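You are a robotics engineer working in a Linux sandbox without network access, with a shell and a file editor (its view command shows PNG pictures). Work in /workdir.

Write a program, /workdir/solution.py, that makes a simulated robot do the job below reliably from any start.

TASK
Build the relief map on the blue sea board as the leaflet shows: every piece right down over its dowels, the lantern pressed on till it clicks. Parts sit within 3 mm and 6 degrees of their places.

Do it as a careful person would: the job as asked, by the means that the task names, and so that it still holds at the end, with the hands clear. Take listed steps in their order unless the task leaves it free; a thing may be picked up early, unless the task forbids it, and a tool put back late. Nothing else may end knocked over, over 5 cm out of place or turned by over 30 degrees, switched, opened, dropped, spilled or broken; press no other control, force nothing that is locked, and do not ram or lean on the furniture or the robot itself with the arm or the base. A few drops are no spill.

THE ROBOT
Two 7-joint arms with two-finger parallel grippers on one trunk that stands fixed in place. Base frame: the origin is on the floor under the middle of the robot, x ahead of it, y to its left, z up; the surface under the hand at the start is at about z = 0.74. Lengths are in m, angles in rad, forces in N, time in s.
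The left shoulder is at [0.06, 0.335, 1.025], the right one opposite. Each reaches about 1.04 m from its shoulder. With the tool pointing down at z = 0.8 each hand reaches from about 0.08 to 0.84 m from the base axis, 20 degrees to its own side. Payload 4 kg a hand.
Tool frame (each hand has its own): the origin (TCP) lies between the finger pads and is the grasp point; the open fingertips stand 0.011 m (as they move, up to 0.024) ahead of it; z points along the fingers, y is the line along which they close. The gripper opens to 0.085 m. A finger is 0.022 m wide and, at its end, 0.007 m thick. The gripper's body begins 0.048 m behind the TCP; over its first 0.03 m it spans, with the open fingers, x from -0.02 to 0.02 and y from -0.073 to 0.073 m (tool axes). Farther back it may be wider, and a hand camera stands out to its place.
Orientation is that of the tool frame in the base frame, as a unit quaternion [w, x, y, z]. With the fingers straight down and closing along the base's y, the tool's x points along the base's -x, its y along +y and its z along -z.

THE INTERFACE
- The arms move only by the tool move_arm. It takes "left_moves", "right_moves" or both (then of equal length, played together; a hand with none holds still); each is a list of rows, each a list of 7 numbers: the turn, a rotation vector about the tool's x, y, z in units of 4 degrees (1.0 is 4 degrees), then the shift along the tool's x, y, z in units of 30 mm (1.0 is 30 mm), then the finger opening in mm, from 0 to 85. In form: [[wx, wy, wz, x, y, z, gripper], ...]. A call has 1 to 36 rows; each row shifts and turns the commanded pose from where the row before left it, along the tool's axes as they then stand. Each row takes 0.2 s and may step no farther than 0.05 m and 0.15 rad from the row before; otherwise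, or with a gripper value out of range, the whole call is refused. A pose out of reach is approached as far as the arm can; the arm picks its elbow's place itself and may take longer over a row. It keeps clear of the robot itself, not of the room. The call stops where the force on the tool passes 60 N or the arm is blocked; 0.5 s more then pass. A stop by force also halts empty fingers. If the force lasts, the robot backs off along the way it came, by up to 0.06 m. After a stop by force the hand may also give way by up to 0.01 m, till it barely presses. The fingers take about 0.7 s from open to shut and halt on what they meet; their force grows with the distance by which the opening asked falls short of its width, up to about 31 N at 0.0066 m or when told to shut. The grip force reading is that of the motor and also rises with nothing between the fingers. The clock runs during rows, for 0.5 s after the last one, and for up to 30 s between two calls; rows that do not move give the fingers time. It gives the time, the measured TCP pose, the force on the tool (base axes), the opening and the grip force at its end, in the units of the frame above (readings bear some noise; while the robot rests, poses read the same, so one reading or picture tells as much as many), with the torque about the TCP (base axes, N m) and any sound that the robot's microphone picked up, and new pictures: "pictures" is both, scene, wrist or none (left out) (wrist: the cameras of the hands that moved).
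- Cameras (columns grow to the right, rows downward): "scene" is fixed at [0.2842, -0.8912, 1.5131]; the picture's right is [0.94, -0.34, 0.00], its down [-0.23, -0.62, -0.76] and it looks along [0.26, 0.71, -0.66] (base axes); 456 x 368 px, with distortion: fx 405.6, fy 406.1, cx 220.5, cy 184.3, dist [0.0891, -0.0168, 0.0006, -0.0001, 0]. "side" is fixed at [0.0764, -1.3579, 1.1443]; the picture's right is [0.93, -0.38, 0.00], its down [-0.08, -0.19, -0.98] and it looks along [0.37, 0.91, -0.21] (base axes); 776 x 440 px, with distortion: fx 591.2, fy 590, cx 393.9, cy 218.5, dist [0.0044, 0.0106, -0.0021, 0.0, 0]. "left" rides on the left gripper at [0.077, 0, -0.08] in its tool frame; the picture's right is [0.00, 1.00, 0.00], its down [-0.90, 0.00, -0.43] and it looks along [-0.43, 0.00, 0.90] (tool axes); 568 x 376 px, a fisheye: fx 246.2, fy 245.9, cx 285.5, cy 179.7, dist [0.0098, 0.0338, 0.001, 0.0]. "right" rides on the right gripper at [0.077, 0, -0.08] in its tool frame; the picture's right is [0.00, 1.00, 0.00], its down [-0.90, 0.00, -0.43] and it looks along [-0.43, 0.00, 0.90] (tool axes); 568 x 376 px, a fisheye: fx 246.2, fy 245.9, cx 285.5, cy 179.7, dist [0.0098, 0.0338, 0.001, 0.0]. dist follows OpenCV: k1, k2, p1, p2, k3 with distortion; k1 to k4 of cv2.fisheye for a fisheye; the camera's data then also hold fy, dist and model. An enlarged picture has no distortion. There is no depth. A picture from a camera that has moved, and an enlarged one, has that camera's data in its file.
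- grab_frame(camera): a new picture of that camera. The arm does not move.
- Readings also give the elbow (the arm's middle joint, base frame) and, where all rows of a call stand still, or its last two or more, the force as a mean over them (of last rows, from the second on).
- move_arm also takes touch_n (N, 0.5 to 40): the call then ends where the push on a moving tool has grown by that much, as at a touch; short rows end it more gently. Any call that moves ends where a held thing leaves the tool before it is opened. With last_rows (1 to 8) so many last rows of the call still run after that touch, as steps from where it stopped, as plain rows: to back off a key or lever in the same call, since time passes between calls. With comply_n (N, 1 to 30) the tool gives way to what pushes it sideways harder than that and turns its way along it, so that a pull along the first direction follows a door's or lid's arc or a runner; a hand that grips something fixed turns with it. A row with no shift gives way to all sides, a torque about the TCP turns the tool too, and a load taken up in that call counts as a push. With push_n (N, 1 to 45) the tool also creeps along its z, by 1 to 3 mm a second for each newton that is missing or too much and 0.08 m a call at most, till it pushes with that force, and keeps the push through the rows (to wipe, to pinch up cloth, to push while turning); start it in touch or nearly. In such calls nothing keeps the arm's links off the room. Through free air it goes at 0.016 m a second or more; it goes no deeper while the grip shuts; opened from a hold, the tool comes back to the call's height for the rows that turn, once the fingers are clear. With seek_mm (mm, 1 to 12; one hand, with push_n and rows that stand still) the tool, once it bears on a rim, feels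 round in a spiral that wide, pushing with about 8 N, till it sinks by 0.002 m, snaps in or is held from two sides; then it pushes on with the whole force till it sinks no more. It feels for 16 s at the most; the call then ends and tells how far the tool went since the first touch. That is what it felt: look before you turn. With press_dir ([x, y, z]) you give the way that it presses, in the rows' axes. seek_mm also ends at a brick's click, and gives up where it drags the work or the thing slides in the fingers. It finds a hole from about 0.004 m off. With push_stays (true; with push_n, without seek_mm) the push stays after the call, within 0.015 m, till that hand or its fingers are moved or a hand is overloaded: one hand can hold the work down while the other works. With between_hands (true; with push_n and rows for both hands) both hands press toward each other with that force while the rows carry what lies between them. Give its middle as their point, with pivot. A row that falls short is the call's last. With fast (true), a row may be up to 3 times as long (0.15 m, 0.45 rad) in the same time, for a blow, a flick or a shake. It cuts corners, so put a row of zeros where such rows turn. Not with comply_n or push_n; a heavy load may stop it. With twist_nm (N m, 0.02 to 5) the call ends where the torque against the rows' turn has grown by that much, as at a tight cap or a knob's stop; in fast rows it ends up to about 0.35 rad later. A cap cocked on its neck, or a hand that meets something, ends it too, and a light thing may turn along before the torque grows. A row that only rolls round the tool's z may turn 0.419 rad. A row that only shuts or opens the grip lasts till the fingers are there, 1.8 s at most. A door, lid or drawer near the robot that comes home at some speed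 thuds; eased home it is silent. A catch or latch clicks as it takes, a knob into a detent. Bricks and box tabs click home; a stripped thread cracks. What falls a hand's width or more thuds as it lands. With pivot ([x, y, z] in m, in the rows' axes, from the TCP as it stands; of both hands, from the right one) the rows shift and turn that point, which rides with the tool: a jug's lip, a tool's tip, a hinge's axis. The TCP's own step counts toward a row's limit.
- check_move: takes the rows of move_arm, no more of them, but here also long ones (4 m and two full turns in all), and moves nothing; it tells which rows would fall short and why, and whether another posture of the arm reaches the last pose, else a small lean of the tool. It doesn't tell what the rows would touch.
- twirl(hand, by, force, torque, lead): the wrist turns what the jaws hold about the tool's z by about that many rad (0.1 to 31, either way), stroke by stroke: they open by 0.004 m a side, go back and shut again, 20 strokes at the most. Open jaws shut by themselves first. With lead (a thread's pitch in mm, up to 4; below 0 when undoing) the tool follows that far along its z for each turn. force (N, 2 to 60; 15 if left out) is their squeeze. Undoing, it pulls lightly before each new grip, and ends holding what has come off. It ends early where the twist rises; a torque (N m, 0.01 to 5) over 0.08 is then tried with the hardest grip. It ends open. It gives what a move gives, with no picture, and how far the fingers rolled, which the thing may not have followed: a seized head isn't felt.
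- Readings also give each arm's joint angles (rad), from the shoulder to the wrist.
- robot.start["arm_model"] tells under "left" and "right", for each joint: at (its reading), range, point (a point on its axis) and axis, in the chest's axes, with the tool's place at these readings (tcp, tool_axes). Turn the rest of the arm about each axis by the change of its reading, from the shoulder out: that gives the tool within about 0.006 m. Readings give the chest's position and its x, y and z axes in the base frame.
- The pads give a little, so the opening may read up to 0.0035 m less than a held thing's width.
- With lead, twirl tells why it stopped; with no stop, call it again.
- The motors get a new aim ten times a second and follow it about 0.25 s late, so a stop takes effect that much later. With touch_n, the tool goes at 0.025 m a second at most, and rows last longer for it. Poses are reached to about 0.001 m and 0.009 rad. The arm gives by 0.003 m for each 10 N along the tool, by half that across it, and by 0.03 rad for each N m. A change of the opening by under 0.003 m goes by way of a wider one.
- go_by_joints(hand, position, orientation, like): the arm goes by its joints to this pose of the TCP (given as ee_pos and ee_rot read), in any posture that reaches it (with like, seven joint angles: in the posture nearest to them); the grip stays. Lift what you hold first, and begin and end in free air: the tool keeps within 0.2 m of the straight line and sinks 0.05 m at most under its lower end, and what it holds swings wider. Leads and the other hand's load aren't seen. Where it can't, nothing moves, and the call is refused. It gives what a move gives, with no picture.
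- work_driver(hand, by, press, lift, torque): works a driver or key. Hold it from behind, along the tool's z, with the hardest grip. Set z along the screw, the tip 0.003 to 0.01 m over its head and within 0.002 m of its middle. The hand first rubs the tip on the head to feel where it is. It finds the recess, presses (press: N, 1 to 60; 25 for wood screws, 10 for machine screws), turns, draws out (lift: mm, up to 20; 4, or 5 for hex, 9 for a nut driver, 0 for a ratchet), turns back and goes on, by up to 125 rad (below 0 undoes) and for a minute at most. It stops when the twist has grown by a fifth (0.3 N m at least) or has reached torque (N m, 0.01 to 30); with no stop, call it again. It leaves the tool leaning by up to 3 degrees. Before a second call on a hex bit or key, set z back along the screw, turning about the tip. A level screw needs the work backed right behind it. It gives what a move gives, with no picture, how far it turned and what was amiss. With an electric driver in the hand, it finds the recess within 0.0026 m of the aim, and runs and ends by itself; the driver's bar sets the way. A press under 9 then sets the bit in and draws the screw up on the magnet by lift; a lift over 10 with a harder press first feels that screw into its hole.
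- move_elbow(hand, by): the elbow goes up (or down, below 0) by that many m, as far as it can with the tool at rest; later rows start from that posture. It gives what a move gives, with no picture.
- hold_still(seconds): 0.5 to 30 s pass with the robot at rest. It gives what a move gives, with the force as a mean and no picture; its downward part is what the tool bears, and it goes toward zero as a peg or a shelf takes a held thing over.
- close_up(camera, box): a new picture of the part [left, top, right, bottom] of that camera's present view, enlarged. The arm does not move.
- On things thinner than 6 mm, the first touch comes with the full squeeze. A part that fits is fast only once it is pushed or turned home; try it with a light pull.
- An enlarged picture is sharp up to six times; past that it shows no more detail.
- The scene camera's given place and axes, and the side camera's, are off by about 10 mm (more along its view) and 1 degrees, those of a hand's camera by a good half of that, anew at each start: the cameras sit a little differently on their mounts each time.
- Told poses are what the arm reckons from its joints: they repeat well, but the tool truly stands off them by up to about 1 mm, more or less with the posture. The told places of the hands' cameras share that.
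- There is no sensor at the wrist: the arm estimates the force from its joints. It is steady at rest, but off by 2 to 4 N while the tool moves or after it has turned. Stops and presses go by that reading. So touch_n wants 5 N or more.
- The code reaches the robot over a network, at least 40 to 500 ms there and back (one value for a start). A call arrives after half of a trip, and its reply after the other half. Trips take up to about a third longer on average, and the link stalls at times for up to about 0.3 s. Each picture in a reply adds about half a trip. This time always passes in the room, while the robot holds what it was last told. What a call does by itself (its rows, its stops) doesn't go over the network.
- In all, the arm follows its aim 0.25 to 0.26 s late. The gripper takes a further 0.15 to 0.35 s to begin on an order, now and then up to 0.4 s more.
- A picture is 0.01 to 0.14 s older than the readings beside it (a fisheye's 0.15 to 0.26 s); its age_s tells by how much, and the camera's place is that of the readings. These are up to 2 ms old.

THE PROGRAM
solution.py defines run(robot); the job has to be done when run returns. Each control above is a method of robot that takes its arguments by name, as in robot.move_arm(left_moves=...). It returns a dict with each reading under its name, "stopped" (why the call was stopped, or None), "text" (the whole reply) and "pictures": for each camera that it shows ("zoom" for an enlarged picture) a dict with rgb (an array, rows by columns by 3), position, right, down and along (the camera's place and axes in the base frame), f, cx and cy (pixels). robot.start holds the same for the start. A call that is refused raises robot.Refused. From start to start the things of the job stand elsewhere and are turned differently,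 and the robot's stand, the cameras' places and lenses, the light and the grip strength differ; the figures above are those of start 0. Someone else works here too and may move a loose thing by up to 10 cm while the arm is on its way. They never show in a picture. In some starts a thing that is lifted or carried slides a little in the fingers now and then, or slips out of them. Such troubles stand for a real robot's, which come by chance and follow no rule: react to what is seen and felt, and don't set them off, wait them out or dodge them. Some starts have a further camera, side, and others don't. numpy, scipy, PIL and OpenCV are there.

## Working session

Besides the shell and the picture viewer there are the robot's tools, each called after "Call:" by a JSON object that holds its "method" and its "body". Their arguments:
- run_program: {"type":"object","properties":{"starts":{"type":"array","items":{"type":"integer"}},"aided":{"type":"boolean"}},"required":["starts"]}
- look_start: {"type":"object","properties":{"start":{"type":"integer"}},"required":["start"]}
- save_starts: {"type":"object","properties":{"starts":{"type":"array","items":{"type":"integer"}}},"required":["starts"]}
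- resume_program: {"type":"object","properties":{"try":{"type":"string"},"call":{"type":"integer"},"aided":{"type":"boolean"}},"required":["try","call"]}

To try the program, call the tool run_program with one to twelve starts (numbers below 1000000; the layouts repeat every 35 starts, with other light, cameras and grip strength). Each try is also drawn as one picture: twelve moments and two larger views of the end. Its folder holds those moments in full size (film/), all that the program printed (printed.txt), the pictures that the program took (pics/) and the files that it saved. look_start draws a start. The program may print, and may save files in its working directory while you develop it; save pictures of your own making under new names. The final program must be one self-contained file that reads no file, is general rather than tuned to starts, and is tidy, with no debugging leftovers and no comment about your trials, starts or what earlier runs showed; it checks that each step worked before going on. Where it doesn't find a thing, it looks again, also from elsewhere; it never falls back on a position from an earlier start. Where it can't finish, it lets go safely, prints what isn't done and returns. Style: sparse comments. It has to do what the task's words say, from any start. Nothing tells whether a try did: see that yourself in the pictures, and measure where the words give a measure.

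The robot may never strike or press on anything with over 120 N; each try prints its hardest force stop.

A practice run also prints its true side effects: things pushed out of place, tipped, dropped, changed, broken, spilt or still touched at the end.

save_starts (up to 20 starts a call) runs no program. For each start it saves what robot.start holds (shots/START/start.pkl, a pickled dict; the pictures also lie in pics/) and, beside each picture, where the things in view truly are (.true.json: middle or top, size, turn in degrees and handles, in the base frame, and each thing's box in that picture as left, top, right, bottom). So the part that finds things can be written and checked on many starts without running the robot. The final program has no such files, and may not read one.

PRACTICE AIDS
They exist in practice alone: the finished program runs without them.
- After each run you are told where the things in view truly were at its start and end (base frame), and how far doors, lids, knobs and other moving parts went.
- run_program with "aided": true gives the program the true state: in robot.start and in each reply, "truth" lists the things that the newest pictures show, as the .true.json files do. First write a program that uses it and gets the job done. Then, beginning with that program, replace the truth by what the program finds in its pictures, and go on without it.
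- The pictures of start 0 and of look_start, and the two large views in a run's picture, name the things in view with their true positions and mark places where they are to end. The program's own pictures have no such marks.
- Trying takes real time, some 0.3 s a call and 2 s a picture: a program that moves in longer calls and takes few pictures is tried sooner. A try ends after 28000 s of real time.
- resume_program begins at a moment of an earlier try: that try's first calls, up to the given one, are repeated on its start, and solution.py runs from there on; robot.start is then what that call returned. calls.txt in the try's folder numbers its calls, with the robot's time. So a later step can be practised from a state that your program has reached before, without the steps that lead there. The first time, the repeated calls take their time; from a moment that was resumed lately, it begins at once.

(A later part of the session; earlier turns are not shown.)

```bash
cd /workdir/dev; cat src/a_head.py src/e_arm.py src/f_plan.py
```

```text
"""Builds the relief map of the leaflet on the sea board with the two hand cameras."""
import contextlib
import functools
import itertools
from dataclasses import dataclass

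import cv2
import numpy as np
from numpy.linalg import inv, norm
from scipy.interpolate import CubicSpline
from scipy.optimize import least_squares
from scipy.spatial import cKDTree
from scipy.spatial.transform import Rotation

MM = 0.001
DEG = np.pi / 180
UP = np.array([0.0, 0.0, 1.0])
HANDS = ("left", "right")
SIDE = {"left": 1, "right": -1}


class Setback(Exception):
    """A step did not work out and may be tried again."""


# ---------------------------------------------------------------- poses

def frame(origin=(0, 0, 0), axes=np.eye(3)):
    pose = np.eye(4)
    pose[:3, :3], pose[:3, 3] = axes, origin
    return pose


def twist(x):
    return frame(x[:3], Rotation.from_rotvec(x[3:6]).as_matrix())


def untwist(pose):
    return np.r_[pose[:3, 3], Rotation.from_matrix(pose[:3, :3]).as_rotvec()]


def level(origin, yaw=0.0):
    return twist(np.r_[origin, 0, 0, yaw])


def shifted(pose, shift):
    return frame(shift) @ pose


def apply(pose, points):
    return points @ pose[:3, :3].T + pose[:3, 3]


def yaw_of(pose):
    return np.arctan2(pose[1, 0], pose[0, 0])


def tilt_of(pose):
    return np.arccos(np.clip(pose[2, 2], -1, 1))


def wrap(angle):
    return (angle + np.pi) % (2 * np.pi) - np.pi


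def unit(v):
    return v / (norm(v, axis=-1, keepdims=True) + 1e-12)


def grid(*axes):
    return np.stack(np.meshgrid(*axes, indexing="ij"), -1).reshape(-1, len(axes))


def spread(low, high, step):
    return np.linspace(low, high, int(np.ceil((high - low) / step - 1e-9)) + 1)
# ---------------------------------------------------------------- arms

UPPER_ARM, FOREARM, HAND_LENGTH = 0.4208, 0.3143, 0.3095
WIDE_OPEN = 85 * MM
REST_JOINTS = [-0.7, 0.35, 0.0, 1.6, 0.0, 1.2, 1.8]
HOUSING = np.array([  # boxes in the tool frame, mirrored in y: knuckles, base, plug, camera, module, wrist
    [[-20, 0, -95], [20, 73, -50]], [[-40, 0, -150], [40, 42, -66]], [[-62, 0, -118], [-30, 20, -75]],
    [[30, 0, -120], [100, 18, -70]], [[25, 0, -170], [90, 48, -130]], [[-47, 0, -360], [47, 47, -150]]]) * MM


def hand_axes(yaw, lean, roll=0.0):
    """Fingers down with the camera toward -x, leant so that the wrist goes toward +x, rolled, then turned by yaw."""
    return Rotation.from_euler("yxz", [lean, roll, yaw]).as_matrix() @ np.diag([-1.0, 1, -1])


def fingertip(opening):
    """How far the fingertips stand ahead of the tool's origin."""
    return np.sqrt(0.0575 ** 2 - (opening / 2 - 0.0055) ** 2) - 0.033


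def finger_boxes(opening):
    boxes = np.array([[[-11, 0, -38], [11, 8, 0]], [[-13, 0, -60], [13, 15, -19]], [[-13, 0, -60], [13, 23, -33]],
                      [[-20, -6, -75], [20, 31, -44]]]) * MM
    return boxes + [0, opening / 2, fingertip(opening)]


def lowest(boxes, pose):
    """The height of the lowest corner of each box and its mirror image."""
    up = pose[2, :3] * [1, -np.sign(pose[2, 1]), 1]
    return pose[2, 3] + (boxes * up).min(1).sum(1)


def gap(boxes, pose, points):
    """The least distance, up to 50 mm, from the points to the boxes or their mirror images."""
    local = (points - pose[:3, 3]) @ pose[:3, :3]
    local[:, 1] = abs(local[:, 1])
    local = local[((local > boxes[:, 0].min(0) - 0.05) & (local < boxes[:, 1].max(0) + 0.05)).all(1), None]
    beyond = np.maximum(np.maximum(boxes[:, 0] - local, local - boxes[:, 1]), 0)
    return np.sqrt((beyond ** 2).sum(2).min(initial=0.05 ** 2))


def wrist_of(pose):
    return pose[:3, 3] - HAND_LENGTH * pose[:3, 2]


class Arm:

    def __init__(self, robot, name):
        self.robot, self.name, self.side = robot, name, SIDE[name]
        self.reply = start = robot.start
        joints = np.array(start["arm_model"][name]["point"])
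        self.shoulder = np.array(start["chest position"]) + joints[1] @ np.array(start["chest axes"])
        self.rest = frame((0.4, 0.61 * self.side, 1.02), hand_axes(2.0 * self.side, 0))
        self.opening = WIDE_OPEN
        self.lens = start["pictures"][name]
        self.camera = inv(self.pose) @ camera_pose(self.lens)
        self.mount = np.eye(4)
        self.load = self.held = self.gripped = None  # the part in the hand, its pose in the tool frame, its width

    def reading(self, key):
        return np.array(self.reply[f"{self.name}_{key}"])

    @property
    def pose(self):
        return frame(self.reading("ee_pos"), Rotation.from_quat(np.roll(self.reading("ee_rot"), -1)).as_matrix())

    @property
    def width(self):
        return float(self.reading("grip_width"))

    @property
    def heard_click(self):
        sounds = self.reply["text"].partition("heard:")[2].partition("\n")[0]
        return "snap" in sounds or "click" in sounds

    def wind(self, pose):
        """How far the hand is turned from the way that the arm points, and that way."""
        way = np.arctan2(*(wrist_of(pose) - self.shoulder)[1::-1])
        yaw = np.arctan2(-pose[0, 1], pose[1, 1])
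        return (self.side * (yaw - way) + 0.35) % (2 * np.pi) - 0.35, way

    def slack(self, pose):
        """Roughly how far the pose lies within the arm's reach; below zero it doesn't."""
        wrist = wrist_of(pose)
        span = norm(wrist - self.shoulder)
        if not 0.3 < span < 0.724:
            return min(span - 0.3, 0.724 - span)
        out = (wrist - self.shoulder) / span
        ahead = (UPPER_ARM ** 2 - FOREARM ** 2 + span ** 2) / (2 * span)
        forearm = (span - ahead) * out - np.sqrt(UPPER_ARM ** 2 - ahead ** 2) * unit(UP - out[2] * out)
        across = unit(np.cross(UP, out))
        along, aside, under = np.array([unit(forearm), across, np.cross(across, unit(forearm))]) @ pose[:3, 2]
        wind = self.wind(pose)[0]
        return min(span - 0.3, 0.724 - span, wrist[0] - 0.24, 0.2 * (under + 0.3 * abs(aside) - 0.3), 0.2 * (along + 0.39),
                   0.15 * (wind - 0.1), 0.15 * (5.6 - wind))

    def between(self, first, last, step=0.04):
        """Poses up to the last one, a row apart. The wrist keeps to a straight line and within its turning range."""
        yaws = [way + self.side * wind for wind, way in (self.wind(first), self.wind(last))]
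        tilts = [level((0, 0, 0), -yaw)[:3, :3] @ pose[:3, :3] for yaw, pose in zip(yaws, (first, last))]
        tip = Rotation.from_matrix(tilts[1] @ tilts[0].T).as_rotvec()
        turn = abs(yaws[1] - yaws[0]) + norm(tip)
        swing = HAND_LENGTH * (norm(tip) + abs(yaws[1] - yaws[0]) * max(norm(t[:2, 2]) for t in tilts))
        count = int(np.ceil(max((norm(wrist_of(last) - wrist_of(first)) + swing) / step, turn / 0.14, 1e-6)))
        poses = []
        for s in np.arange(1, count + 1) / count:
            axes = level((0, 0, 0), yaws[0] + s * (yaws[1] - yaws[0]))[:3, :3] @ twist(np.r_[0, 0, 0, s * tip])[:3, :3] @ tilts[0]
            origin = (1 - s) * wrist_of(first) + s * wrist_of(last) + HAND_LENGTH * axes[:, 2]
            poses.append(frame([*origin[:2], (1 - s) * first[2, 3] + s * last[2, 3]], axes))
        return poses

    def play(self, poses, **options):
        """Runs one row to each pose. Tells why it stopped, or None."""
        steps = [untwist(inv(a) @ b) for a, b in zip([self.pose] + poses, poses)]
        rows = [[float(v) for v in (*s[3:] / (4 * DEG), *s[:3] / (30 * MM), self.opening / MM)] for s in steps]
        for first in range(0, len(rows), 36):
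            self.reply = self.robot.move_arm(**{f"{self.name}_moves": rows[first:first + 36]}, **options)
            if self.reply["stopped"]:
                return self.reply["stopped"]
        return "fell short" if norm(self.pose[:3, 3] - poses[-1][:3, 3]) > 7 * MM else None

    def go(self, *stations, step=0.04, rest=2, **options):
        """Moves through the stations, with a pause at each so that no corner is cut."""
        poses = []
        for station in stations:
            poses += self.between(poses[-1] if poses else self.pose, station, step) + [station]
        return self.play(poses[:-1] + poses[-1:] * rest, **options)

    def unwind(self):
        """Goes to the resting place by the joints, in the usual posture."""
        try:
            self.reply = self.robot.go_by_joints(
                hand=self.name, position=self.rest[:3, 3].tolist(), like=REST_JOINTS,
                orientation=np.roll(Rotation.from_matrix(self.rest[:3, :3]).as_quat(), 1).tolist())
        except self.robot.Refused:
            self.go(self.rest)

    def grip(self, opening):
        self.opening = float(np.clip(opening, 0, WIDE_OPEN))
        self.play([self.pose] * 2)

    def look(self, points=None):
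        """A new picture: the whole fisheye view, or an enlarged part of it that holds the points."""
        if points is None:
            picture = self.robot.grab_frame(camera=self.name)["pictures"][self.name]
        else:
            size = np.array(self.lens["rgb"].shape[1::-1]) - 1
            pixels = to_pixels(self.lens, apply(inv(self.pose @ self.camera @ self.mount), points))
            low, high = np.maximum(pixels.min(0), [110, 0]), np.minimum(pixels.max(0), size - [110, 0])
            half = np.clip((high - low).max() / 2 + 8, 47, 150)
            middle = np.clip((low + high) / 2, half, size - half)
            box_ = [int(v) for v in (*(middle - half), *(middle + half))]
            picture = self.robot.close_up(camera=self.name, box=box_)["pictures"]["zoom"]
        return self.view(picture, self.width)

    def view(self, picture, width):
        boxes = np.r_[finger_boxes(width), HOUSING[1:2]] + [[-2 * MM], [2 * MM]]
        boxes = np.r_[boxes, np.sort(boxes * [1, -1, 1], axis=1)]
        tool = frame(self.pose[:3, 3], camera_pose(picture)[:3, :3] @ self.camera[:3, :3].T)
        return View(picture, tool @ self.camera, self.mount, tool, boxes)
# ---------------------------------------------------------------- planning

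LEANS = np.array([-30, -15, 0, 10, 20, 30, 40, 50, 60]) * DEG
TIP_HEIGHT = 2.5 * MM  # of the fingertips over what a part stands on
HOVER = 55 * MM
CARRY = 60 * MM  # over the table, clear of any part that stands there
TAKING = [(18 * MM, 0), (12 * MM, 0.3), (7 * MM, 1.2)]  # openings beyond the part's width, and their costs
LEAVING = [(12 * MM, 0), (7 * MM, 0.3)]
HANDY = [(0.4, 0), (0.5, 0.36), (0.5, -0.32)]  # spots that are easy to reach
TABLE_NEAR, TABLE_FAR, TABLE_HALF_WIDTH = 0.25, 0.39, 0.61  # the last two count from the board's middle


@dataclass(eq=False)
class Part:
    kind: Kind
    pose: np.ndarray = None  # where it was last seen
    lost: bool = True
    placed: bool = False
    fallen: bool = False  # it may lie otherwise than upright on the table

    @property
    def middle(self):
        return apply(self.pose, self.kind.body.middle)


@dataclass
class Clutter:
    points: np.ndarray
    table: float

    def near(self, tool):
        return Clutter(self.points[norm(self.points - wrist_of(tool) / 2 - tool[:3, 3] / 2, axis=1) < 0.25], self.table)

    def room(self, tool, opening):
        """How near the hand comes to anything but the surface under its fingertips."""
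        fingers = finger_boxes(opening)
        tips = lowest(fingers, tool).min()
        if tips < self.table + 0.5 * MM or lowest(HOUSING, tool).min() < self.table + 8 * MM:
            return 0.0
        return min(gap(fingers, tool, self.points[self.points[:, 2] > tips - 1.5 * MM]), gap(HOUSING, tool, self.points) - 3 * MM)


class Bench:
    """Where the board and the parts were last seen."""

    def __init__(self, board):
        self.parts = [Part(kind) for kind, _ in LEAFLET_ORDER]
        self.leaflets = [board @ level((x, 0.14, -BOARD_THICKNESS)) for x in (-0.15, 0.15)]  # till it has been seen
        self.set_board(board)

    def set_board(self, board):
        self.board, self.table = board, board[2, 3] - BOARD_THICKNESS
        x, y = board[:2, 3]
        self.bounds = np.array([[TABLE_NEAR, y - TABLE_HALF_WIDTH], [x + TABLE_FAR, y + TABLE_HALF_WIDTH]])
        wall = grid([x + TABLE_FAR + 0.02], spread(-0.9, 0.9, 0.025), self.table + spread(0, 0.5, 0.025))
        beyond = grid(spread(0.2, 1.1, 0.025), y + np.array([-0.75, -0.7, 0.7, 0.75]), self.table + spread(0, 0.08, 0.02))
        self.room = np.r_[wall, beyond]

    def things(self, but=None, loose=True):
        fixed = [(BOARD, self.board)] + [(LEAFLET, pose) for pose in self.leaflets]
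        return fixed + [(p.kind.body, p.pose) for p in self.parts if p is not but and not p.lost and (loose or p.placed)]

    def points(self, but=None):
        return np.concatenate([self.room] + [apply(pose, body.skin) for body, pose in self.things(but)])

    def clutter(self, but=None):
        return Clutter(self.points(but), self.table)

    def move_board(self, pose):
        pose = level((*pose[:2, 3], self.board[2, 3]), yaw_of(pose))
        for part in self.parts:
            if part.placed:
                part.pose = pose @ inv(self.board) @ part.pose
        self.board = pose

    def spots(self, side):
        """Places from over which one half of the table can be seen."""
        return [np.array([x, self.board[1, 3] + side * y, self.table]) for x, y in ((0.76, 0.39), (0.46, 0.39), (0.44, 0.06))]

    def on_table(self, points, margin=0.0):
        return ((points[..., :2] > self.bounds[0] + margin) & (points[..., :2] < self.bounds[1] - margin)).all(-1)


@dataclass
class Grasp:
    turn: float
    lean: float
    tool: np.ndarray  # in the part's frame
    width: float


@functools.lru_cache(None)
def grasps(kind):
    """Every way to hold a part of this kind."""
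    result = []
    for turn, lean in itertools.product(np.arange(24) * np.pi / 12 if kind.round else (kind.skew, kind.skew + np.pi), LEANS):
        axes = hand_axes(turn, lean)
        rise = TIP_HEIGHT + kind.depth * MM * np.cos(lean) + 11 * MM * abs(np.sin(lean))
        pad = np.array([kind.grip[0] * MM, 0, max(kind.grip[1] * MM, rise)])
        skin = (kind.body.skin - pad) @ axes
        across = skin[(abs(skin[:, 0]) < 12 * MM) & (skin[:, 2] < kind.depth * MM), 1]
        width = 2 * kind.body.high[0] if kind.round else np.ptp(across)
        centre = 0 if kind.round else (across.max() + across.min()) / 2
        origin = pad + axes @ [0, centre, kind.depth * MM - fingertip(width)]
        result.append(Grasp(turn, lean, frame(origin, axes), width))
    return result


@dataclass
class Stance:
    """A grasp at one pose of the part, with the opening that there is room for."""
    arm: Arm
    grasp: Grasp
    pose: np.ndarray
    opening: float
    cost: float

    @property
    def tool(self):
        return self.pose @ self.grasp.tool


def stance(arm, grasp, pose, clutter, rise, margins):
    """Rates a grasp at a pose from which the hand must be able to go straight up by rise."""
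    tool = pose @ grasp.tool
    slack = min(arm.slack(tool), arm.slack(shifted(tool, rise * UP)))
    if slack < 0:
        return None
    near, best = clutter.near(tool), None
    for extra, penalty in margins:
        opening = min(grasp.width + extra, WIDE_OPEN)
        room = near.room(tool, opening)
        cost = penalty + 3 * max(0, 1 - room / (10 * MM)) ** 2 + 1.5 * max(0, 1 - slack / 0.04) ** 2
        if room > 1.5 * MM and (best is None or cost < best.cost):
            best = Stance(arm, grasp, pose, opening, cost)
        if room > 8 * MM:
            break
    return best


def stances(arms, kind, pose, clutter, rise=0.03, margins=TAKING, only=lambda arm, grasp: True):
    found = [stance(arm, grasp, pose, clutter, rise, margins) for arm in arms for grasp in grasps(kind) if only(arm, grasp)]
    return [s for s in found if s]


def sweeps_clear(skins, points):
    """Whether a part that slides through these places keeps its distance from the points."""
    distances = cKDTree(points[points[:, 2] < skins[..., 2].max() + 5 * MM, :2]).query(skins[..., :2])[0]
    return distances.min() >= min(8 * MM, 0.9 * distances[0].min())


def pickings(arms, part, clutter):
    """The stances for taking a part. A narrow one may be taken askew: the closing fingers turn it square."""
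    kind = part.kind
    picks = stances(arms, kind, part.pose, clutter)
    for turn in np.array([-45, -32, -20, 20, 32, 45]) * DEG if kind in (BOAT, BRIDGE) else ():
        poses = [part.pose @ level((0, 0, 0), share * turn) for share in np.linspace(0, 1, 6)]
        if sweeps_clear(np.array([apply(pose, kind.body.skin) for pose in poses]), clutter.points):
            wider = 22 * MM * (abs(np.tan(turn)) + 1 / np.cos(turn) - 1)
            picks += stances(arms, kind, poses[-1], clutter, margins=[(a + wider, b + 2 + 3 * abs(turn)) for a, b in TAKING])
    return picks


def pairings(kind, picks, puts):
    """(cost, pick, put) for the stances that have the arm and the hold in common, best first."""
    found = []
    for pick, put in itertools.product(picks, puts):
        a, b = pick.grasp, put.grasp
        if pick.arm is put.arm and a.lean == b.lean and (kind.round or abs(wrap((a.turn - b.turn) * kind.symmetry)) < 0.01):
            winding = abs(pick.arm.wind(pick.tool)[0] - pick.arm.wind(put.tool)[0]) if kind.round else 0
            style = (a.lean / (24 * DEG)) ** 2 if kind.round else ((a.lean - 17 * DEG) / (30 * DEG)) ** 2
            style += 0.1 * winding
            found.append((pick.cost + put.cost + style, pick, put))
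    return sorted(found, key=lambda plan: plan[0])


def free_spots(bench, clutter, outline, yaws, own=None):
    """Level poses on the table with room for the outline: for each turn, the nearest to a few handy spots."""
    cell, points = 5 * MM, clutter.points
    free = np.ones(np.ceil(np.diff(bench.bounds, axis=0)[0] / cell).astype(int) + 1, np.uint8)
    free[tuple(((points[bench.on_table(points), :2] - bench.bounds[0]) / cell).round().astype(int).T)] = 0
    free[[0, -1]] = free[:, [0, -1]] = 0
    distance = cv2.distanceTransform(free, cv2.DIST_L2, 5) * cell
    spots = grid(*(spread(a + 0.05, b - 0.05, 0.015) for a, b in bench.bounds.T), [bench.table])
    for yaw in yaws:
        turned = apply(level((0, 0, 0), yaw), outline[::1 + len(outline) // 100])
        cells = ((spots[:, None, :2] + turned[:, :2] - bench.bounds[0]) / cell).round().astype(int)
        room = distance[tuple(np.clip(cells, 0, np.array(free.shape) - 1).T)].min(0)
        for spot in HANDY + ([] if own is None else [own[:2]]):
            price = norm(spots[:, :2] - spot, axis=1) + 4 * np.maximum(0.055 - room, 0) + 9 * (room < 0.018)
            if price.min() < 1:
                yield level(spots[price.argmin()], yaw)


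def plans(bench, arms, part, goal, rise=0.03):
    """(cost, pick, put) for bringing the part to the goal, or else to a spot from which it can be brought there."""
    kind, clutter = part.kind, bench.clutter(part)
    puts = stances(arms, kind, goal, clutter, rise, LEAVING) if goal is not None else []
    picks = pickings(arms, part, clutter)
    found = pairings(kind, picks, puts)
    if picks and not (found and found[0][0] < 4.5):
        holds = {(s.arm, s.grasp.lean) for s in picks + puts}
        yaws = np.arange(1 if kind.round else 12 // kind.symmetry) * np.pi / 6
        for pose in free_spots(bench, clutter, kind.body.skin, yaws, None if goal is None else part.middle):
            there = stances(arms, kind, pose, clutter, only=lambda arm, grasp: (arm, grasp.lean) in holds)
            first, second = pairings(kind, picks, there), pairings(kind, there, puts) if goal is not None else [(0,)]
            if first and second:
                cost, pick, put = first[0]
                found.append((cost + second[0][0] + 3 + norm(pose[:3, 3] - part.pose[:3, 3]), pick, put))
    return sorted(found, key=lambda plan: plan[0])


def drags(bench, arms, part):
    """(arm, tool pose, shift) for sliding a layer under the shut fingertips to where it can be taken."""
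    kind, clutter = part.kind, bench.clutter(part)
    skin, found = apply(part.pose, kind.body.skin), []
    paths = [spread(0, length, 0.01)[:, None] * way for way in circle(np.arange(16) * np.pi / 8) for length in (0.03, 0.06, 0.1)]
    for path in paths:
        if bench.on_table(skin + path[-1], 0.03).all() and sweeps_clear(skin + path[:, None], clutter.points):
            there = shifted(part.pose, path[-1])
            cost = min([s.cost for s in stances(arms, kind, there, clutter)], default=20) + 8 * norm(path[-1])
            found.append((cost + 12 * min(norm(there[:2, 3] - arm.shoulder[:2]) for arm in arms), path))
    for _, path in sorted(found, key=lambda entry: entry[0]):
        options = []
        for arm, yaw, lean in itertools.product(arms, np.arange(32) * np.pi / 16, LEANS[1:]):
            tool = frame(apply(part.pose, kind.body.high * UP), hand_axes(yaw, lean))
            tool = tool @ frame((11 * MM * np.sign(lean), 0, -fingertip(0)))
            slack = min(arm.slack(shifted(tool, shift)) for shift in (0 * UP, 0.03 * UP, path[-1]))
            if slack > 0:
                options.append((abs(lean) + 1.5 * max(0, 1 - slack / 0.04) ** 2, arm, tool))
        for _, arm, tool in sorted(options, key=lambda entry: entry[0]):
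            if all(clutter.room(shifted(tool, shift), 0) > 6 * MM for shift in path):
                yield arm, tool, path[-1]
                break


def drawn_in(arm, pose, span=0.712):
    """The pose, moved toward the shoulder as far as it takes to come within reach."""
    out = wrist_of(pose) - arm.shoulder
    excess = norm(out[:2]) - np.sqrt(max(span ** 2 - out[2] ** 2, 0.1))
    return shifted(pose, -max(excess, 0) * unit(out * [1, 1, 0]))


def climb(arm, pose, rise):
    """Stations from the pose upward: straight up as far as the arm reaches, then drawn in."""
    out = wrist_of(pose) - arm.shoulder
    upright = np.clip(np.sqrt(max(0.722 ** 2 - norm(out[:2]) ** 2, 0)) - out[2], 0, rise)
    bend = [shifted(pose, upright * UP)] if 0.01 < upright < rise else []
    return [pose, *bend, drawn_in(arm, shifted(pose, rise * UP), 0.722)]


def route(arm, start, goal, bench, opening, load=None, held=None):
    """The stations of a low, clear way from start to goal, for the hand and its load."""
    hand, points = np.r_[finger_boxes(opening), HOUSING], bench.points(load)
    bounds = np.array([[load.kind.body.low, load.kind.body.high]]) if load else None

    def bottom(pose):
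        return min(lowest(hand, pose).min(), apply(pose @ held, load.kind.body.skin)[:, 2].min() if load else np.inf)

    def room(pose, above=0.0):
        near = points[(norm(points - pose[:3, 3] + 0.12 * pose[:3, 2], axis=1) < 0.3) & (points[:, 2] > above)]
        return min(gap(hand, pose, near), gap(bounds, pose @ held, near) if load else np.inf)

    def passes(stations, fits):
        return all(arm.slack(p) > -0.008 and fits(p) for a, b in zip(stations, stations[1:]) for p in arm.between(a, b, 0.018))

    def climbs(pose, margin):
        floor = bottom(pose) + 3 * MM
        need = min(margin, 0.8 * room(pose, floor))
        ways = (climb(arm, pose, rise) if rise else [pose] for rise in np.arange(max(bench.table + CARRY - floor, 0), 0.3, 0.012))
        ways = itertools.takewhile(lambda way: passes(way, lambda p: room(p, floor) >= need), ways)
        return [way for way in ways if room(way[-1]) >= margin]

    def effort(up, down, back):
        return max(up[-1][2, 3], down[-1][2, 3]) + up[-1][2, 3] + down[-1][2, 3] + back

    def fits(pose):
        inland = min(norm(end[-1][:3, 3] - pose[:3, 3]) for end in (up, down))
        return room(pose) >= margin + min(0.9 * margin, 0.2 * inland) and bottom(pose) > bench.table + 0.025

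    for margin in (8 * MM, 3 * MM):
        options = itertools.product(climbs(start, margin), climbs(goal, margin), (0, 0.08, 0.16))
        for up, down, back in sorted(options, key=lambda option: effort(*option)):
            across = arm.between(up[-1], down[-1])
            detour = [shifted(across[len(across) // 2], (-back, 0, 0))] * (back > 0)
            if passes([up[-1], *detour, down[-1]], fits):
                return up[1:] + detour + down[::-1]
    return None


def lead_in(arm, tool):
    """Where the hand hovers before it comes down to the tool pose, and a station on the way there."""
    back = unit(UP - tool[2, 1] * tool[:3, 1])
    return drawn_in(arm, shifted(tool, HOVER * back)), shifted(tool, 0.03 * back)


def workable(bench, part, pick, put, rise):
    """Whether there is a clear way down to the pick, and from there to over the put."""
    arm, clutter, (hover, near) = pick.arm, bench.clutter(part), lead_in(pick.arm, pick.tool)
    way = [hover] + arm.between(hover, near, 0.01) + arm.between(near, pick.tool, 0.01)
    return (all(clutter.room(pose, pick.opening) > MM for pose in way)
            and route(arm, pick.tool, shifted(put.tool, rise * UP), bench, pick.grasp.width, part, inv(pick.grasp.tool)) is not None)
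```

```bash
cd /workdir/dev; cat src/f_right.py src/g_find.py src/g_hunt.py
```

```text
# ---------------------------------------------------------------- righting a fallen part

PAD = 11 * MM  # half a pad's width
SINKS = np.arange(-6, 13, 3) * MM
TIPPINGS = np.array([hand_axes(0, lean, roll) for lean, roll in grid(np.arange(-70, 76, 5), np.arange(-60, 61, 10)) * DEG
                     if np.cos(lean) * np.cos(roll) > 0.25])


def pinches(part):
    """(cost, grasp) for the ways in which the pads get a hold on a part, however it lies."""
    kind, main = part.kind, part.kind.body.bulk[0]
    points = apply(part.pose, np.concatenate([solid.skin(3) for solid in kind.body.bulk]))
    core, axis = apply(part.pose, (main.low + main.high) / 2), part.pose[:3, :3] @ kind.axis
    reach = min(0.36 * kind.body.size @ abs(kind.axis), 0.06)
    for turn, lean, roll in grid(np.arange(24) * 15 * DEG, LEANS, np.arange(-2, 3) * 15 * DEG):
        axes = hand_axes(np.arctan2(axis[1], axis[0]) + turn, lean, roll)
        endwise = abs(axes[:, 1] @ axis)
        for station in [0] if endwise > 0.96 else spread(-reach, reach, max(reach / 4, 5 * MM)) if endwise < 0.3 else []:
            tips = core + station * axis + SINKS[:, None] * UP + 5 * MM * axes[:, 2]
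            near = points[abs((points - tips[3]) @ axes[:, 0]) < PAD + 9 * MM]
            x, y, z = np.moveaxis((near - tips[:, None]) @ axes, 2, 0)
            between = (abs(x) < PAD) & (z < 8 * MM)
            inset = np.minimum(np.minimum(PAD - abs(x), -z), z + 30 * MM)
            ends = [np.where(between, side * y, -1).max(1, initial=-1) for side in (-1, 1)]
            touches = [between & (side * y > end[:, None] - 0.7 * MM) & (inset > 0) for side, end in zip((-1, 1), ends)]
            hold = np.min([(inset * touch).max(1, initial=0) for touch in touches], 0)
            for k in np.flatnonzero((hold > MM) & (ends[0] + ends[1] < 76 * MM)):
                width = ends[0][k] + ends[1][k]
                spans = [[np.percentile(c[k, touch[k]], [0, 100]) for touch in touches] for c in (x, z)]
                skew = np.hypot(*(max(a[0] - b[1], b[0] - a[1], 0) for a, b in spans)) / max(width, MM)
                if skew < 0.5 and width > 8 * MM:
                    origin = tips[k] + axes @ [0, (ends[1][k] - ends[0][k]) / 2, -fingertip(width)]
                    cost = 4 * max(1 - hold[k] / (7 * MM), 0) ** 2 + (skew / 0.25) ** 2 + (station / 0.045) ** 2
                    cost += roll ** 2 + 0.3 * lean ** 2 + 8 * min(endwise, 0.3) ** 2
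                    yield cost, Grasp(turn, lean, inv(part.pose) @ frame(origin, axes), width)


def landings(kind, grasp):
    """(cost, pose) at which a held part can be let go over the origin: to come upright if it can, or else to lie flat."""
    held, body = inv(grasp.tool), kind.body
    up = held[:3, 2]
    tippings = np.r_[TIPPINGS, [hand_axes(0, np.arctan2(up[0], -up[2]), np.arcsin(up[1]))]]
    ups = tippings[:, 2]
    heights = apply(held, body.skin[::1 + len(body.skin) // 200]) @ ups.T
    hand = np.r_[finger_boxes(grasp.width + 14 * MM), HOUSING]
    under = (hand[None] * (ups * [1, 0, 1] - abs(ups) * [0, 1, 0])[:, None, None]).min(2).sum(2)
    bottom = np.minimum(heights.min(0), (under - np.repeat([2.5 * MM, 10 * MM], [4, len(HOUSING)])).min(1))
    tilt = np.arccos(np.clip(ups @ held[:3, 2], -1, 1))
    fall, middle = heights.min(0) - bottom, ups @ apply(held, body.middle) - heights.min(0)
    costs = np.where(tilt < kind.steady, 2 * (tilt / kind.steady) ** 2, 12 + (middle - middle.min()) / (2 * MM))
    costs += fall / ((3 if kind.round else 7) * MM) + 1.5 * (1 + ups[:, 2]) ** 2 + 99 * (ups[:, 2] > -0.25)
    for k in dict.fromkeys([costs.argmin(), (costs + 9 * ups[:, 2]).argmin(), (costs + 30 * ups[:, 2]).argmin()]):
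        pose = frame((0, 0, -bottom[k]), tippings[k]) @ held
        yield costs[k], shifted(pose, -apply(pose, body.middle) * [1, 1, 0])


def toppled(kind, pose):
    """Where a part that is let go at this pose comes to rest upright, if it does."""
    if tilt_of(pose) >= kind.steady:
        return pose
    skin = apply(pose, kind.body.skin)
    foot = skin[skin[:, 2].argmin()]
    rest = frame(foot) @ twist(np.r_[0, 0, 0, unit(np.cross(pose[:3, 2], UP)) * tilt_of(pose)]) @ frame(-foot) @ pose
    return level((*rest[:2, 3], 0), yaw_of(rest))


def way_out(kind, put):
    """The pose to which the open hand draws back, out from under a part that tips over."""
    return shifted(put.tool @ frame(-(0.04 + 0.7 * kind.body.size[0] * np.sin(tilt_of(put.pose)) * kind.flat) * UP), 5 * MM * UP)


def set_downs(bench, arm, part, grasp):
    """(cost, stance) for setting a held part down on the table, best first."""
    kind, clutter, found = part.kind, bench.clutter(part), []
    for cost, pose in landings(kind, grasp):
        upright = tilt_of(pose) < kind.steady
        outline = np.concatenate([apply(p, kind.body.skin) for p in (pose, toppled(kind, pose))])
        if not upright:
            outline = np.r_[outline[::4], spread(0, 0.12, 0.01)[:, None] * (pose[:3, :3] @ kind.axis)]
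        for spot in free_spots(bench, clutter, outline, np.arange(16) * np.pi / 8, part.middle):
            put = stance(arm, grasp, spot @ pose, clutter, 0.03, [(14 * MM, 0)])
            if put and arm.slack(way_out(kind, put)) > 0 and clutter.room(way_out(kind, put), put.opening) > 5 * MM:
                homeward = unit((arm.shoulder - spot[:3, 3])[:2]) @ (put.pose[:3, :3] @ kind.axis)[:2]
                awkward = 0 if upright else 4 * abs(homeward - 0.75) + 3 * (norm(spot[:3, 3] - part.middle) < 0.04)
                far = min(norm(spot[:2, 3] - handy) for handy in HANDY)
                found.append((cost + put.cost + awkward + 10 * far + 2 * norm(spot[:3, 3] - part.middle), put))
        if found:
            break
    return sorted(found, key=lambda entry: entry[0])


def rescues(bench, arms, part):
    """(cost, pick, put) for taking a part however it lies and setting it down better, best first."""
    kind, clutter, things = part.kind, bench.clutter(part), bench.things(part)
    own, found, tried = Clutter(apply(part.pose, kind.body.skin), -1), [], []
    ranked = [(cost + next(landings(kind, grasp))[0], cost, grasp) for cost, grasp in pinches(part)]
    for estimate, cost, grasp in sorted(ranked, key=lambda entry: entry[0]):
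        if found and (estimate + 1 > min(plan[0] for plan in found) or len(found) > 5) or len(tried) > 60:
            break
        for arm in arms:
            pick = stance(arm, grasp, part.pose, clutter, 0.03, TAKING)
            if not pick or tried.count((arm, grasp.turn, grasp.lean)) > 1 or own.room(pick.tool, pick.opening) < 1.5 * MM:
                continue
            tips = grid(spread(-PAD, PAD, PAD), np.array([-1, 1]) * (pick.opening / 2 + 4 * MM), [fingertip(grasp.width)])
            if any(body.contains(apply(inv(pose), apply(pick.tool, tips) - 1.5 * MM * UP)).any() for body, pose in things):
                continue
            tried.append((arm, grasp.turn, grasp.lean))
            found += [(cost + pick.cost + price, pick, put) for price, put in set_downs(bench, arm, part, grasp)[:1]
                      if workable(bench, part, pick, put, 0.02)]
    return sorted(found, key=lambda plan: plan[0])
# ---------------------------------------------------------------- finding things

ON_TABLE = [5 * MM, 5 * MM, 0.3 * MM, 1e-3, 1e-3, 0.1]
ASKEW = [3 * MM, 3 * MM, 0.5 * MM, 0.01, 0.01, 0.05]


def plan_view(view, bounds, height, cell, blockers=()):
    """The picture laid onto a level plane: the cells' places, their colours, and which of them can be seen."""
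    coarse = grid(*(np.arange(low, high, 6 * cell) for low, high in bounds.T), [height])
    sight = unit(coarse - view.eye)
    seen = view.inside(view.project(coarse)) & (sight[:, 2] < -0.5) & (sight @ view.pose[:3, 2] > 0.5)
    covered = seen.copy()
    covered[seen] = view.covered(coarse[seen], blockers)
    shape = len(np.unique(coarse[:, 0])), -1
    seen = seen.reshape(shape) & (cv2.dilate(covered.reshape(shape).astype(np.uint8), np.ones((3, 3))) == 0)
    spans = [np.flatnonzero(seen.any(axis)) if seen.any() else [0] for axis in (1, 0)]
    ticks = [low + (np.arange(6 * span[0], 6 * span[-1] + 6) - 2.5) * cell for low, span in zip(bounds[0], spans)]
    places = grid(*ticks, [height]).reshape(len(ticks[0]), -1, 3)
    seen = seen[spans[0][0]:spans[0][-1] + 1, spans[1][0]:spans[1][-1] + 1].repeat(6, 0).repeat(6, 1)
    pixels = view.project(places)
    return places, view.sample(pixels), seen & view.inside(pixels)


def tint_of(colours):
    red, green, blue = np.moveaxis(np.log(colours + 4), -1, 0)
    return np.stack([red - green, blue - green, green], -1)


def name_tints(tint):
    distances = [(((tint - np.float32(known)) / np.float32([0.12, 0.14, 0.4])) ** 2).sum(-1) for known in TINTS.values()]
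    return np.array(list(TINTS))[np.argmin(distances, 0)]


def blobs(mask, close=1):
    mask = cv2.morphologyEx(mask.astype(np.uint8), cv2.MORPH_OPEN, np.ones((2, 2), np.uint8))
    mask = cv2.morphologyEx(mask, cv2.MORPH_CLOSE, cv2.getStructuringElement(cv2.MORPH_ELLIPSE, (close, close)))
    count, labels, stats, _ = cv2.connectedComponentsWithStats(mask)
    return [np.nonzero(labels == k) for k in np.argsort(-stats[1:, 4])[:40] + 1 if stats[k, 4] >= 8]


def extent(points):
    """Middle, length, width and heading of the least rectangle round the points."""
    middle, size, angle = cv2.minAreaRect((points[:, :2] / MM).astype(np.float32))
    return np.r_[np.array(middle) * MM, points[0, 2]], max(size) * MM, min(size) * MM, (angle + 90 * (size[1] > size[0])) * DEG


def sight_board(view, height, blockers=lambda pose: ()):
    """The board's match at the largest patch of blue, if there is a good one."""
    places, colours, seen = plan_view(view, np.array([[0.2, -0.7], [1.05, 0.7]]), height, 3 * MM)
    blue = np.log((colours[..., 2] + 4) / (colours[..., 0] + 4))
    found = blobs(seen & (blue > min(np.percentile(blue[seen], 30), 0) + 0.65), 3) if seen.any() else []
    if not found or len(found[0][0]) < 500:
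        return None
    middle, _, _, heading = extent(places[found[0]])
    poses = [level(middle, heading + turn) for turn in (0, np.pi)]
    best = max((fit([view], BOARD, pose, [0.02] * 3 + [0.03, 0.03, 0.1], np.array([16, 8, 5, 3, 2, 1]) * MM, blockers(pose))
                for pose in poses), key=lambda match: match.share)
    return best if best.share > 0.7 and best.count > 150 else None


def calibrate(sightings):
    """The board's pose and each camera's true seat, from (arm, told camera pose, board in the camera frame)."""
    arms = list(dict.fromkeys(arm for arm, _, _ in sightings))
    first = sightings[0][1] @ sightings[0][2]

    def unpack(x):
        return level(first[:3, 3] + x[:3], yaw_of(first) + x[3]), dict(zip(arms, map(twist, x[4:].reshape(-1, 6))))

    def misses(x):
        board, mounts = unpack(x)
        views = [untwist(inv(board) @ told @ mounts[arm] @ seen) for arm, told, seen in sightings]
        return np.r_[(np.array(views) / np.repeat([0.4 * MM, 0.002], 3)).ravel(), x[4:] / np.tile(np.repeat([0.006, 0.012], 3), len(arms))]

    result = least_squares(misses, np.zeros(4 + 6 * len(arms)), loss="soft_l1", f_scale=2, x_scale=1e-3)
    return (*unpack(result.x), np.sqrt(np.mean(result.fun ** 2)))


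def scan(view, body, poses, radius):
    """Each pose shifted level to where its edges suit the picture best, as (score, pose), best first."""
    shifts = grid(*[spread(-radius, radius, max(1.5 * MM, radius / 12))] * 2, [0])
    found = []
    for pose in poses:
        points, normals = view.trace(body, pose)
        if len(points) > 15:
            points, normals = (a[::1 + len(points) // 100] for a in (points, normals))
            moves = view.project(points.mean(0) + shifts) - view.project(points.mean(0))
            at = np.clip((view.project(points)[:, None] + moves).round().astype(int), 0, view.size - 1)
            direction = np.round(np.arctan2(normals[:, 1], normals[:, 0]) * 8 / np.pi).astype(int) % 8
            scores = view.relief[direction[:, None], at[..., 1], at[..., 0]].mean(0)
            found.append((scores.max(), shifted(pose, shifts[scores.argmax()])))
    return sorted(found, key=lambda entry: -entry[0])


def sight_leaflet(view, board):
    """The best match for the leaflet on its stand behind the board."""
    spots = grid(np.arange(-5, 6) * 0.03, (0.125, 0.165, 0.205), np.arange(-3, 4) * 3 * DEG)
    poses = [board @ level((x, y, -BOARD_THICKNESS), turn) for x, y, turn in spots]
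    matches = [fit([view], LEAFLET, pose, [0.01, 0.01, 1e-3, 1e-3, 1e-3, 0.05], np.array([6, 4, 2]) * MM)
               for _, pose in scan(view, LEAFLET, poses, 0.022)[:12]]
    return max(matches, key=lambda match: match.share, default=Match(board, 0.0, 0))


def patches(view, bench):
    """(tint, middle, length, heading) of everything in view that stands out from the table."""
    fixed = bench.things(loose=False)
    places, colours, seen = plan_view(view, bench.bounds, bench.table + 10 * MM, 1.5 * MM, fixed)
    seen &= bench.on_table(places)
    if seen.sum() < 500:
        return []
    tint = tint_of(colours)
    sharpness = cv2.morphologyEx(tint[..., 2].copy(), cv2.MORPH_GRADIENT, np.ones((3, 3)))
    tint -= np.median(tint[seen], 0)
    plain = seen & (np.hypot(tint[..., 0], tint[..., 1]) < 0.12)
    light = np.clip(128 + 100 * np.where(plain, tint[..., 2], 0), 0, 255).astype(np.uint8)
    light = cv2.resize(cv2.medianBlur(np.ascontiguousarray(light[::4, ::4]), 17), light.shape[::-1])
    tint[..., 2] -= (light - 128.0) / 100
    names, found = name_tints(tint), []
    for name in list(TINTS)[1:-1]:
        for blob in blobs(seen & (names == name), 5):
            middle, length, width, heading = extent(places[blob])
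            if length > 5 * MM and (sharpness[blob].max() > 0.22 if name == "shade" else len(blob[0]) > 40):
                found.append((name, middle, length, heading))
    return found


def identify(view, bench, kind, patch):
    """The best match of a kind of part, upright on the table, at a patch."""
    _, middle, length, heading = patch
    body, sight, plain = kind.body, (middle - view.eye) / (view.eye[2] - middle[2]), "shade" in kind.tints
    smear = body.size[2] * norm(sight[:2])
    if length > 1.25 * body.size[0] + smear + 0.012 or not plain and length < 0.4 * body.size[0]:
        return None
    whole = not plain and length > 0.8 * body.size[0] > 2 * smear
    if kind.round:
        turns = [0]
    elif whole:
        turns = [heading + flip + off * DEG for flip in (0, np.pi)[:3 - kind.symmetry] for off in (-6, -3, 0, 3, 6)]
    else:
        turns = spread(0, 2 * np.pi / kind.symmetry, min(0.008 / body.size[0], 0.2))[:-1]
    above = middle + sight * (middle[2] - bench.table - body.middle[2])
    poses = [level((*above[:2], bench.table), turn) @ frame(-body.middle * [1, 1, 0]) for turn in turns]
    ranked = scan(view, body, poses, 0.006 + 0.5 * smear + (0 if whole else 0.5 * max(body.size[0] - length, 0)))
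    flipped = [entry for entry in ranked if entry[1][:3, 0] @ ranked[0][1][:3, 0] < 0]
    matches = [fit([view], body, pose, ON_TABLE, np.array([3, 1.5, 1]) * MM, bench.things(loose=False))
               for score, pose in ranked[:1] + flipped[:1] if score > 0.25]
    return max(matches, key=lambda match: match.share, default=None)


def refresh(view, bench):
    """Brings the loose parts up to date with a view. Gives those seen, and the patches that nothing explains."""
    seen, doubted = [], []
    loose = [part for part in bench.parts if not part.placed]
    for part in loose:
        if not part.lost and view.inside(view.project(part.middle), -40):
            others = bench.things(part)
            play = ASKEW if part.fallen else ON_TABLE
            match = fit([view], part.kind.body, part.pose, play, np.array([2.5, 1.2, 0.8]) * MM, others, frame(part.middle))
            in_full = view.inside(view.project(apply(part.pose, part.kind.body.skin))).mean() > 0.6
            if match.shows(part.kind) or part.fallen and match.share > 0.68 and match.count >= 20:
                seen.append(part)
                part.pose = match.pose if in_full else part.pose
            elif in_full and match.count > 30 and match.share < (0.65 if part.kind.flat and not part.fallen else 0.45):
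                doubted.append(part)

    def unexplained(patch):
        beside = patch[1] + grid(*[(-7 * MM, 0, 7 * MM)] * 2, [-9 * MM])
        there = [(p.kind.body, p.pose) for p in loose if not p.lost and p not in doubted]
        return not hidden(beside, view.eye, there).any()

    left = sorted(patches(view, bench), key=lambda patch: (patch[0] == "shade", -patch[2]))
    for patch in filter(unexplained, left):
        away = {p: 0.13 if p.lost else norm(p.middle - patch[1]) for p in loose
                if p not in seen and not p.fallen and patch[0] in p.kind.tints}
        tried = {}
        for part in sorted(away, key=lambda p: away[p] - 0.1 * (p in doubted)):
            if away[part] < 0.16 and part.kind not in tried:
                tried[part.kind] = part, identify(view, bench, part.kind, patch)
        good = [(part, match) for part, match in tried.values() if match and match.shows(part.kind)]
        if good:
            part, match = max(good, key=lambda entry: entry[1].share)
            if all(norm(match.pose[:2, 3] - other.pose[:2, 3]) > 0.015 for other in seen):
                part.pose, part.lost = match.pose, False
                seen.append(part)
                doubted = [p for p in doubted if p is not part]
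    for part in doubted:
        part.lost = True
    return seen, list(filter(unexplained, left))


def sight_load(view, kind, guess):
    """Where a held part is: near the guess if that suits the picture, or else as it has slid between the pads."""
    firm = fit([view], kind.body, guess, [0.7 * MM, 0.7 * MM, 0.1 * MM, 7e-4, 7e-4, 0.01], np.array([1.5, 1, 0.6]) * MM)
    if firm.share > 0.93:
        return firm
    matches = []
    for x, z in grid(*[(-5 * MM, 0, 5 * MM)] * 2):
        start = shifted(guess, view.tool[:3, :3] @ [x, 0, z])
        rough = fit([view], kind.body, start, [4 * MM, MM, 4 * MM, 0.003, 0.1, 0.01], np.array([5, 3, 1.5]) * MM, pivot=view.tool)
        matches.append(fit([view], kind.body, rough.pose, [MM, MM, MM, 0.01, 0.03, 0.02], np.array([1, 0.6]) * MM, pivot=view.tool))
    slid = max(matches, key=lambda match: match.share * min(match.count / max(firm.count, 1), 1))
    return slid if slid.share > firm.share + (0.2 if kind.round else 0.1) else firm


def sight_pinched(view, kind, guess):
    """Where a part is that may have turned any way as the pads closed on it."""
    play, reaches = [3 * MM, 1.5 * MM, 3 * MM, 0.12, 0.12, 0.12], np.array([5, 3, 1.5, 0.8]) * MM
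    pads = view.tool @ frame(15 * MM * UP)
    starts = [pads @ twist(np.r_[0, 0, 0, turn]) @ inv(pads) @ guess for turn in np.r_[np.zeros((1, 3)), np.eye(3), -np.eye(3)] * 0.25]
    matches = [fit([view], kind.body, start, play, reaches, pivot=pads) for start in starts]
    best = max(matches, key=lambda match: match.share + 0.08 * (match is matches[0]))
    return best if best.share > 0.7 and best.count >= 20 else Match(guess, 0.0, 0)


def viewpoints(bench, arms, point, distance, slant=0.0, wind=None, lean=None, unlike=()):
    """(arm, tool pose) for looking at a point, best first: slant off the plumb line, and unlike the views so far."""
    found = []
    for arm, yaw, tip, gaze in itertools.product(arms, np.arange(16) * np.pi / 8, LEANS[1:-1], np.array([0, 10, 20]) * DEG):
        axes = hand_axes(yaw, tip)
        tool = frame(point - axes @ (arm.camera[:3, 3] + distance * np.array([-np.sin(gaze), 0, np.cos(gaze)])), axes)
        if arm.slack(tool) > 0.012:
            turn = arm.wind(tool)[0] - (arm.wind(arm.pose)[0] if wind is None else wind)
            cost = 2 * abs(abs(tip - gaze) - slant) if lean is None else 2 * abs(tip - lean)
            cost += 2.5 * abs(gaze - 10 * DEG) + (0.12 if wind is None else 1) * abs(turn) + norm(tool[:3, 3] - arm.pose[:3, 3])
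            sight = unit(apply(tool, arm.camera[:3, 3]) - point)
            cost += sum(5 * max(0, 0.7 - norm(sight - unit(view.eye - point))) for view in unlike)
            found.append((cost, arm, tool))
    points, hand = bench.points(), np.r_[finger_boxes(WIDE_OPEN), HOUSING]
    for _, arm, tool in sorted(found, key=lambda entry: entry[0]):
        blocked = hidden(point[None], (tool @ arm.camera)[:3, 3], [(LEAFLET, pose) for pose in bench.leaflets])[0]
        if not blocked and gap(hand, tool, points) > 0.025:
            yield arm, tool
# ---------------------------------------------------------------- finding a fallen part

ANYHOW = [4 * MM, 4 * MM, 4 * MM, 0.15, 0.15, 0.15]
WOOD = ("sand", "brown", "walnut")


def stains(view, bench, part):
    """The pixels that have the part's colour though nothing known there has it, and those that the part may cover."""
    def cover(pose, points, margin):
        return view.cover(apply(pose, points), margin * MM)

    tints, top = set(part.kind.tints), SEA.rim[0]
    table = view.cover(grid(*(spread(a, b, 0.03) for a, b in bench.bounds.T), [bench.table]))
    sea, board = cover(bench.board, top, -1.5), cover(bench.board, SEA.skin(), 1.5)
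    hand = np.any([cover(view.tool, grid(*box.T), 1) for box in view.boxes], 0)
    taken = ~table & ~board | hand | np.any([cover(pose, LEAFLET.skin, 5) for pose in bench.leaflets], 0)
    tint = tint_of(cv2.GaussianBlur(view.image, (0, 0), 1))
    tint -= np.median((tint - sea[..., None] * TINTS["blue"])[(sea | ~board) & ~taken], 0)
    names = name_tints(tint)
    if tints & set(WOOD):
        taken |= board & ~sea | cover(bench.board, SEA.prints[0][0], 1)
        taken |= np.any([cover(bench.board, dowel.skin(), 1.5) for dowel in BOARD.solids[1:]], 0)
    bare = (names == "blue") | ~board & np.isin(names, ["table", "shade"]) & ("shade" not in tints) & ("white" not in tints)
    for other in bench.parts:
        if other is not part and not other.lost:
            there = cover(other.pose, other.kind.body.skin, 2)
            if tints & set(other.kind.tints):
                taken |= there
            elif other.kind.flat:
                bare |= there & np.isin(names, other.kind.tints)
    own = (sea & np.isin(names, ["table", "shade"]) if "shade" in tints else np.isin(names, list(tints))) & ~taken
    grit = np.ones((1 + int(2 * MM * view.lens["f"] / (view.eye[2] - bench.table)),) * 2)
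    return cv2.morphologyEx(own.astype(np.uint8), cv2.MORPH_OPEN, grit), ~bare | hand


def suspects(view, bench, part, riddles):
    """Places where the part may lie, likeliest first."""
    kind, found = part.kind, []
    for rows, columns in blobs(stains(view, bench, part)[0], 9):
        lens = view.lens
        sight = view.pose[:3, :3] @ [(columns.mean() - lens["cx"]) / lens["f"], (rows.mean() - lens["cy"]) / lens["f"], 1]
        point = view.eye + sight * (bench.table + 0.025 - view.eye[2]) / sight[2]
        area = len(rows) * view.pixel_size(point) ** 2 / np.prod(np.sort(kind.body.size)[1:])
        if 0.08 < area < 2.5:
            found.append((abs(np.log(area / 0.7)), point))
    for tint, middle, length, _ in riddles:
        if tint == "shade" in kind.tints and 0.5 < length / kind.body.radius < 3.2:
            found.append((0.5 + abs(np.log(length / kind.body.radius / 1.9)), middle))
    last = part.middle if part.pose is not None else view.eye
    return [point for _, point in sorted(found, key=lambda entry: entry[0] + 10 * norm((entry[1] - last)[:2]))]


def tumble(views, bench, part, point, chains=32):
    """Poses near the point in which the part fills its stains in all the views, best first."""
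    body, clues, rng = part.kind.body, [], np.random.default_rng(0)
    skin = (body.skin - body.middle)[rng.permutation(len(body.skin))[:120]]
    ways = circle(np.arange(12) * np.pi / 6)[:, :2].T
    for view in views:
        own, possible = stains(view, bench, part)
        size, middle = view.pixel_size(point), view.project(point)
        found = [np.c_[columns, rows] for rows, columns in blobs(own, 1 + 2 * int(2 * MM / size))]
        found = [b for b in found if norm(b.mean(0) - middle) * size < body.radius + 0.01]
        found = [b for b in found if len(b) > 0.2 * len(found[0])]
        if found:
            outside = np.minimum(cv2.distanceTransform((~possible).astype(np.uint8), cv2.DIST_L2, 3) * size, 8 * MM)
            clues.append((view, size, outside, np.percentile(np.concatenate(found) @ ways, 99.5, axis=0)))
    if len(clues) < 2:
        return []

    def misfit(middles, turns):
        points = middles[:, None] + skin @ turns.as_matrix().transpose(0, 2, 1)
        local = apply(inv(bench.board), points)
        ground = np.where((abs(local[..., :2]) < SEA.high[:2]).all(-1), 0, -BOARD_THICKNESS)
        cost = 3 * np.maximum(ground - local[..., 2], 0).mean(1)
        for view, size, outside, reach in clues:
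            pixels = view.project(points)
            cost += 3 * view.sample(pixels, outside).mean(1) + size * np.maximum(reach - (pixels @ ways).max(1), 0).mean(1)
        return cost

    middles, turns, brood = np.tile(point, (chains, 1)), Rotation.random(chains, rng), 24
    strides = np.r_[[0.015] * 3, [min(0.04 / np.delete(body.size, axis).max(), 1.5) for axis in range(3)]]
    for scale in np.geomspace(1, 0.04, 36):
        steps = rng.normal(size=(chains, brood, 6)) * scale * rng.random((chains, brood, 1)) * (np.arange(brood) > 0)[:, None]
        steps = steps.reshape(-1, 6) * strides
        middles = middles.repeat(brood, 0) + steps[:, :3]
        turns = turns[np.arange(chains).repeat(brood)] * Rotation.from_rotvec(steps[:, 3:])
        costs = misfit(middles, turns).reshape(chains, brood)
        best = costs.argmin(1) + brood * np.arange(chains)
        middles, turns = middles[best], turns[best]
    return [frame(middles[k], turns[int(k)].as_matrix()) @ frame(-body.middle) for k in np.argsort(costs.min(1))]


def at_rest(view, bench, kind, point):
    """Poses near the point, flat on the table or on the board, whose edges suit the view; best first."""
    body, found = kind.body, []
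    inward = (SEA.high - abs(apply(inv(bench.board), point)))[:2].min()
    floors = [bench.table] * int(inward < 0.02) + [bench.board[2, 3]] * int(inward > -0.02)
    for floor, quarter in itertools.product(floors, range(3 if kind.round else 4)):
        rest = twist([0, 0, 0, quarter * np.pi / 2, 0, 0]) @ frame(-body.middle)
        height = floor - apply(rest, body.skin)[:, 2].min()
        middle = point + (point - view.eye) * (height - point[2]) / (point[2] - view.eye[2])
        turns = [0] if kind.round and quarter != 1 else spread(0, 2 * np.pi, min(0.005 / body.radius, 0.2))[:-1]
        found += scan(view, body, [level(middle, turn) @ rest for turn in turns], 0.012 + 0.4 * body.radius)[:3]
    return [pose for _, pose in sorted(found, key=lambda entry: -entry[0])]


def sight_fallen(views, bench, part, point, hunches=()):
    """The best match of the part near the point, however it lies."""
    body, others = part.kind.body if part.kind.round else Body(part.kind.body.bulk), bench.things(part)
    core = body.skin - 2 * MM * np.sign(body.skin - body.middle)

    def settle(pose):
        pose = fit(views, body, pose, ANYHOW, np.array([5, 3, 1.5, 1]) * MM, others, frame(apply(pose, body.middle))).pose
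        alone = [fit([view], body, pose, [MM] * 3 + [0.005] * 3, np.array([1.2, 0.6]) * MM, others) for view in views]
        count = sum(match.count for match in alone)
        return Match(pose, sum(match.share * match.count for match in alone) / max(count, 1), count)

    def merit(match):
        points = apply(match.pose, core)
        buried = [solid.contains(apply(inv(pose), points)) for solid, pose in [(SEA, bench.board)] + others[1:]]
        return match.share * match.count / (match.count + 30) - np.any(buried + [points[:, 2] < bench.table], 0).mean()

    poses = tumble(views, bench, part, point)[:14]
    poses += [frame(apply(pose, body.middle) - body.middle) for pose in poses[:3] if part.kind.round]
    poses += at_rest(views[0], bench, part.kind, point)[:6] + list(hunches)
    best = max(map(settle, poses), key=merit, default=Match(np.eye(4), 0.0, 0))
    flips = [frame(body.middle) @ twist(np.r_[0, 0, 0, np.pi * axis]) @ frame(-body.middle) for axis in np.eye(3)]
    return max([best] + [settle(best.pose @ flip) for flip in flips], key=merit)
```

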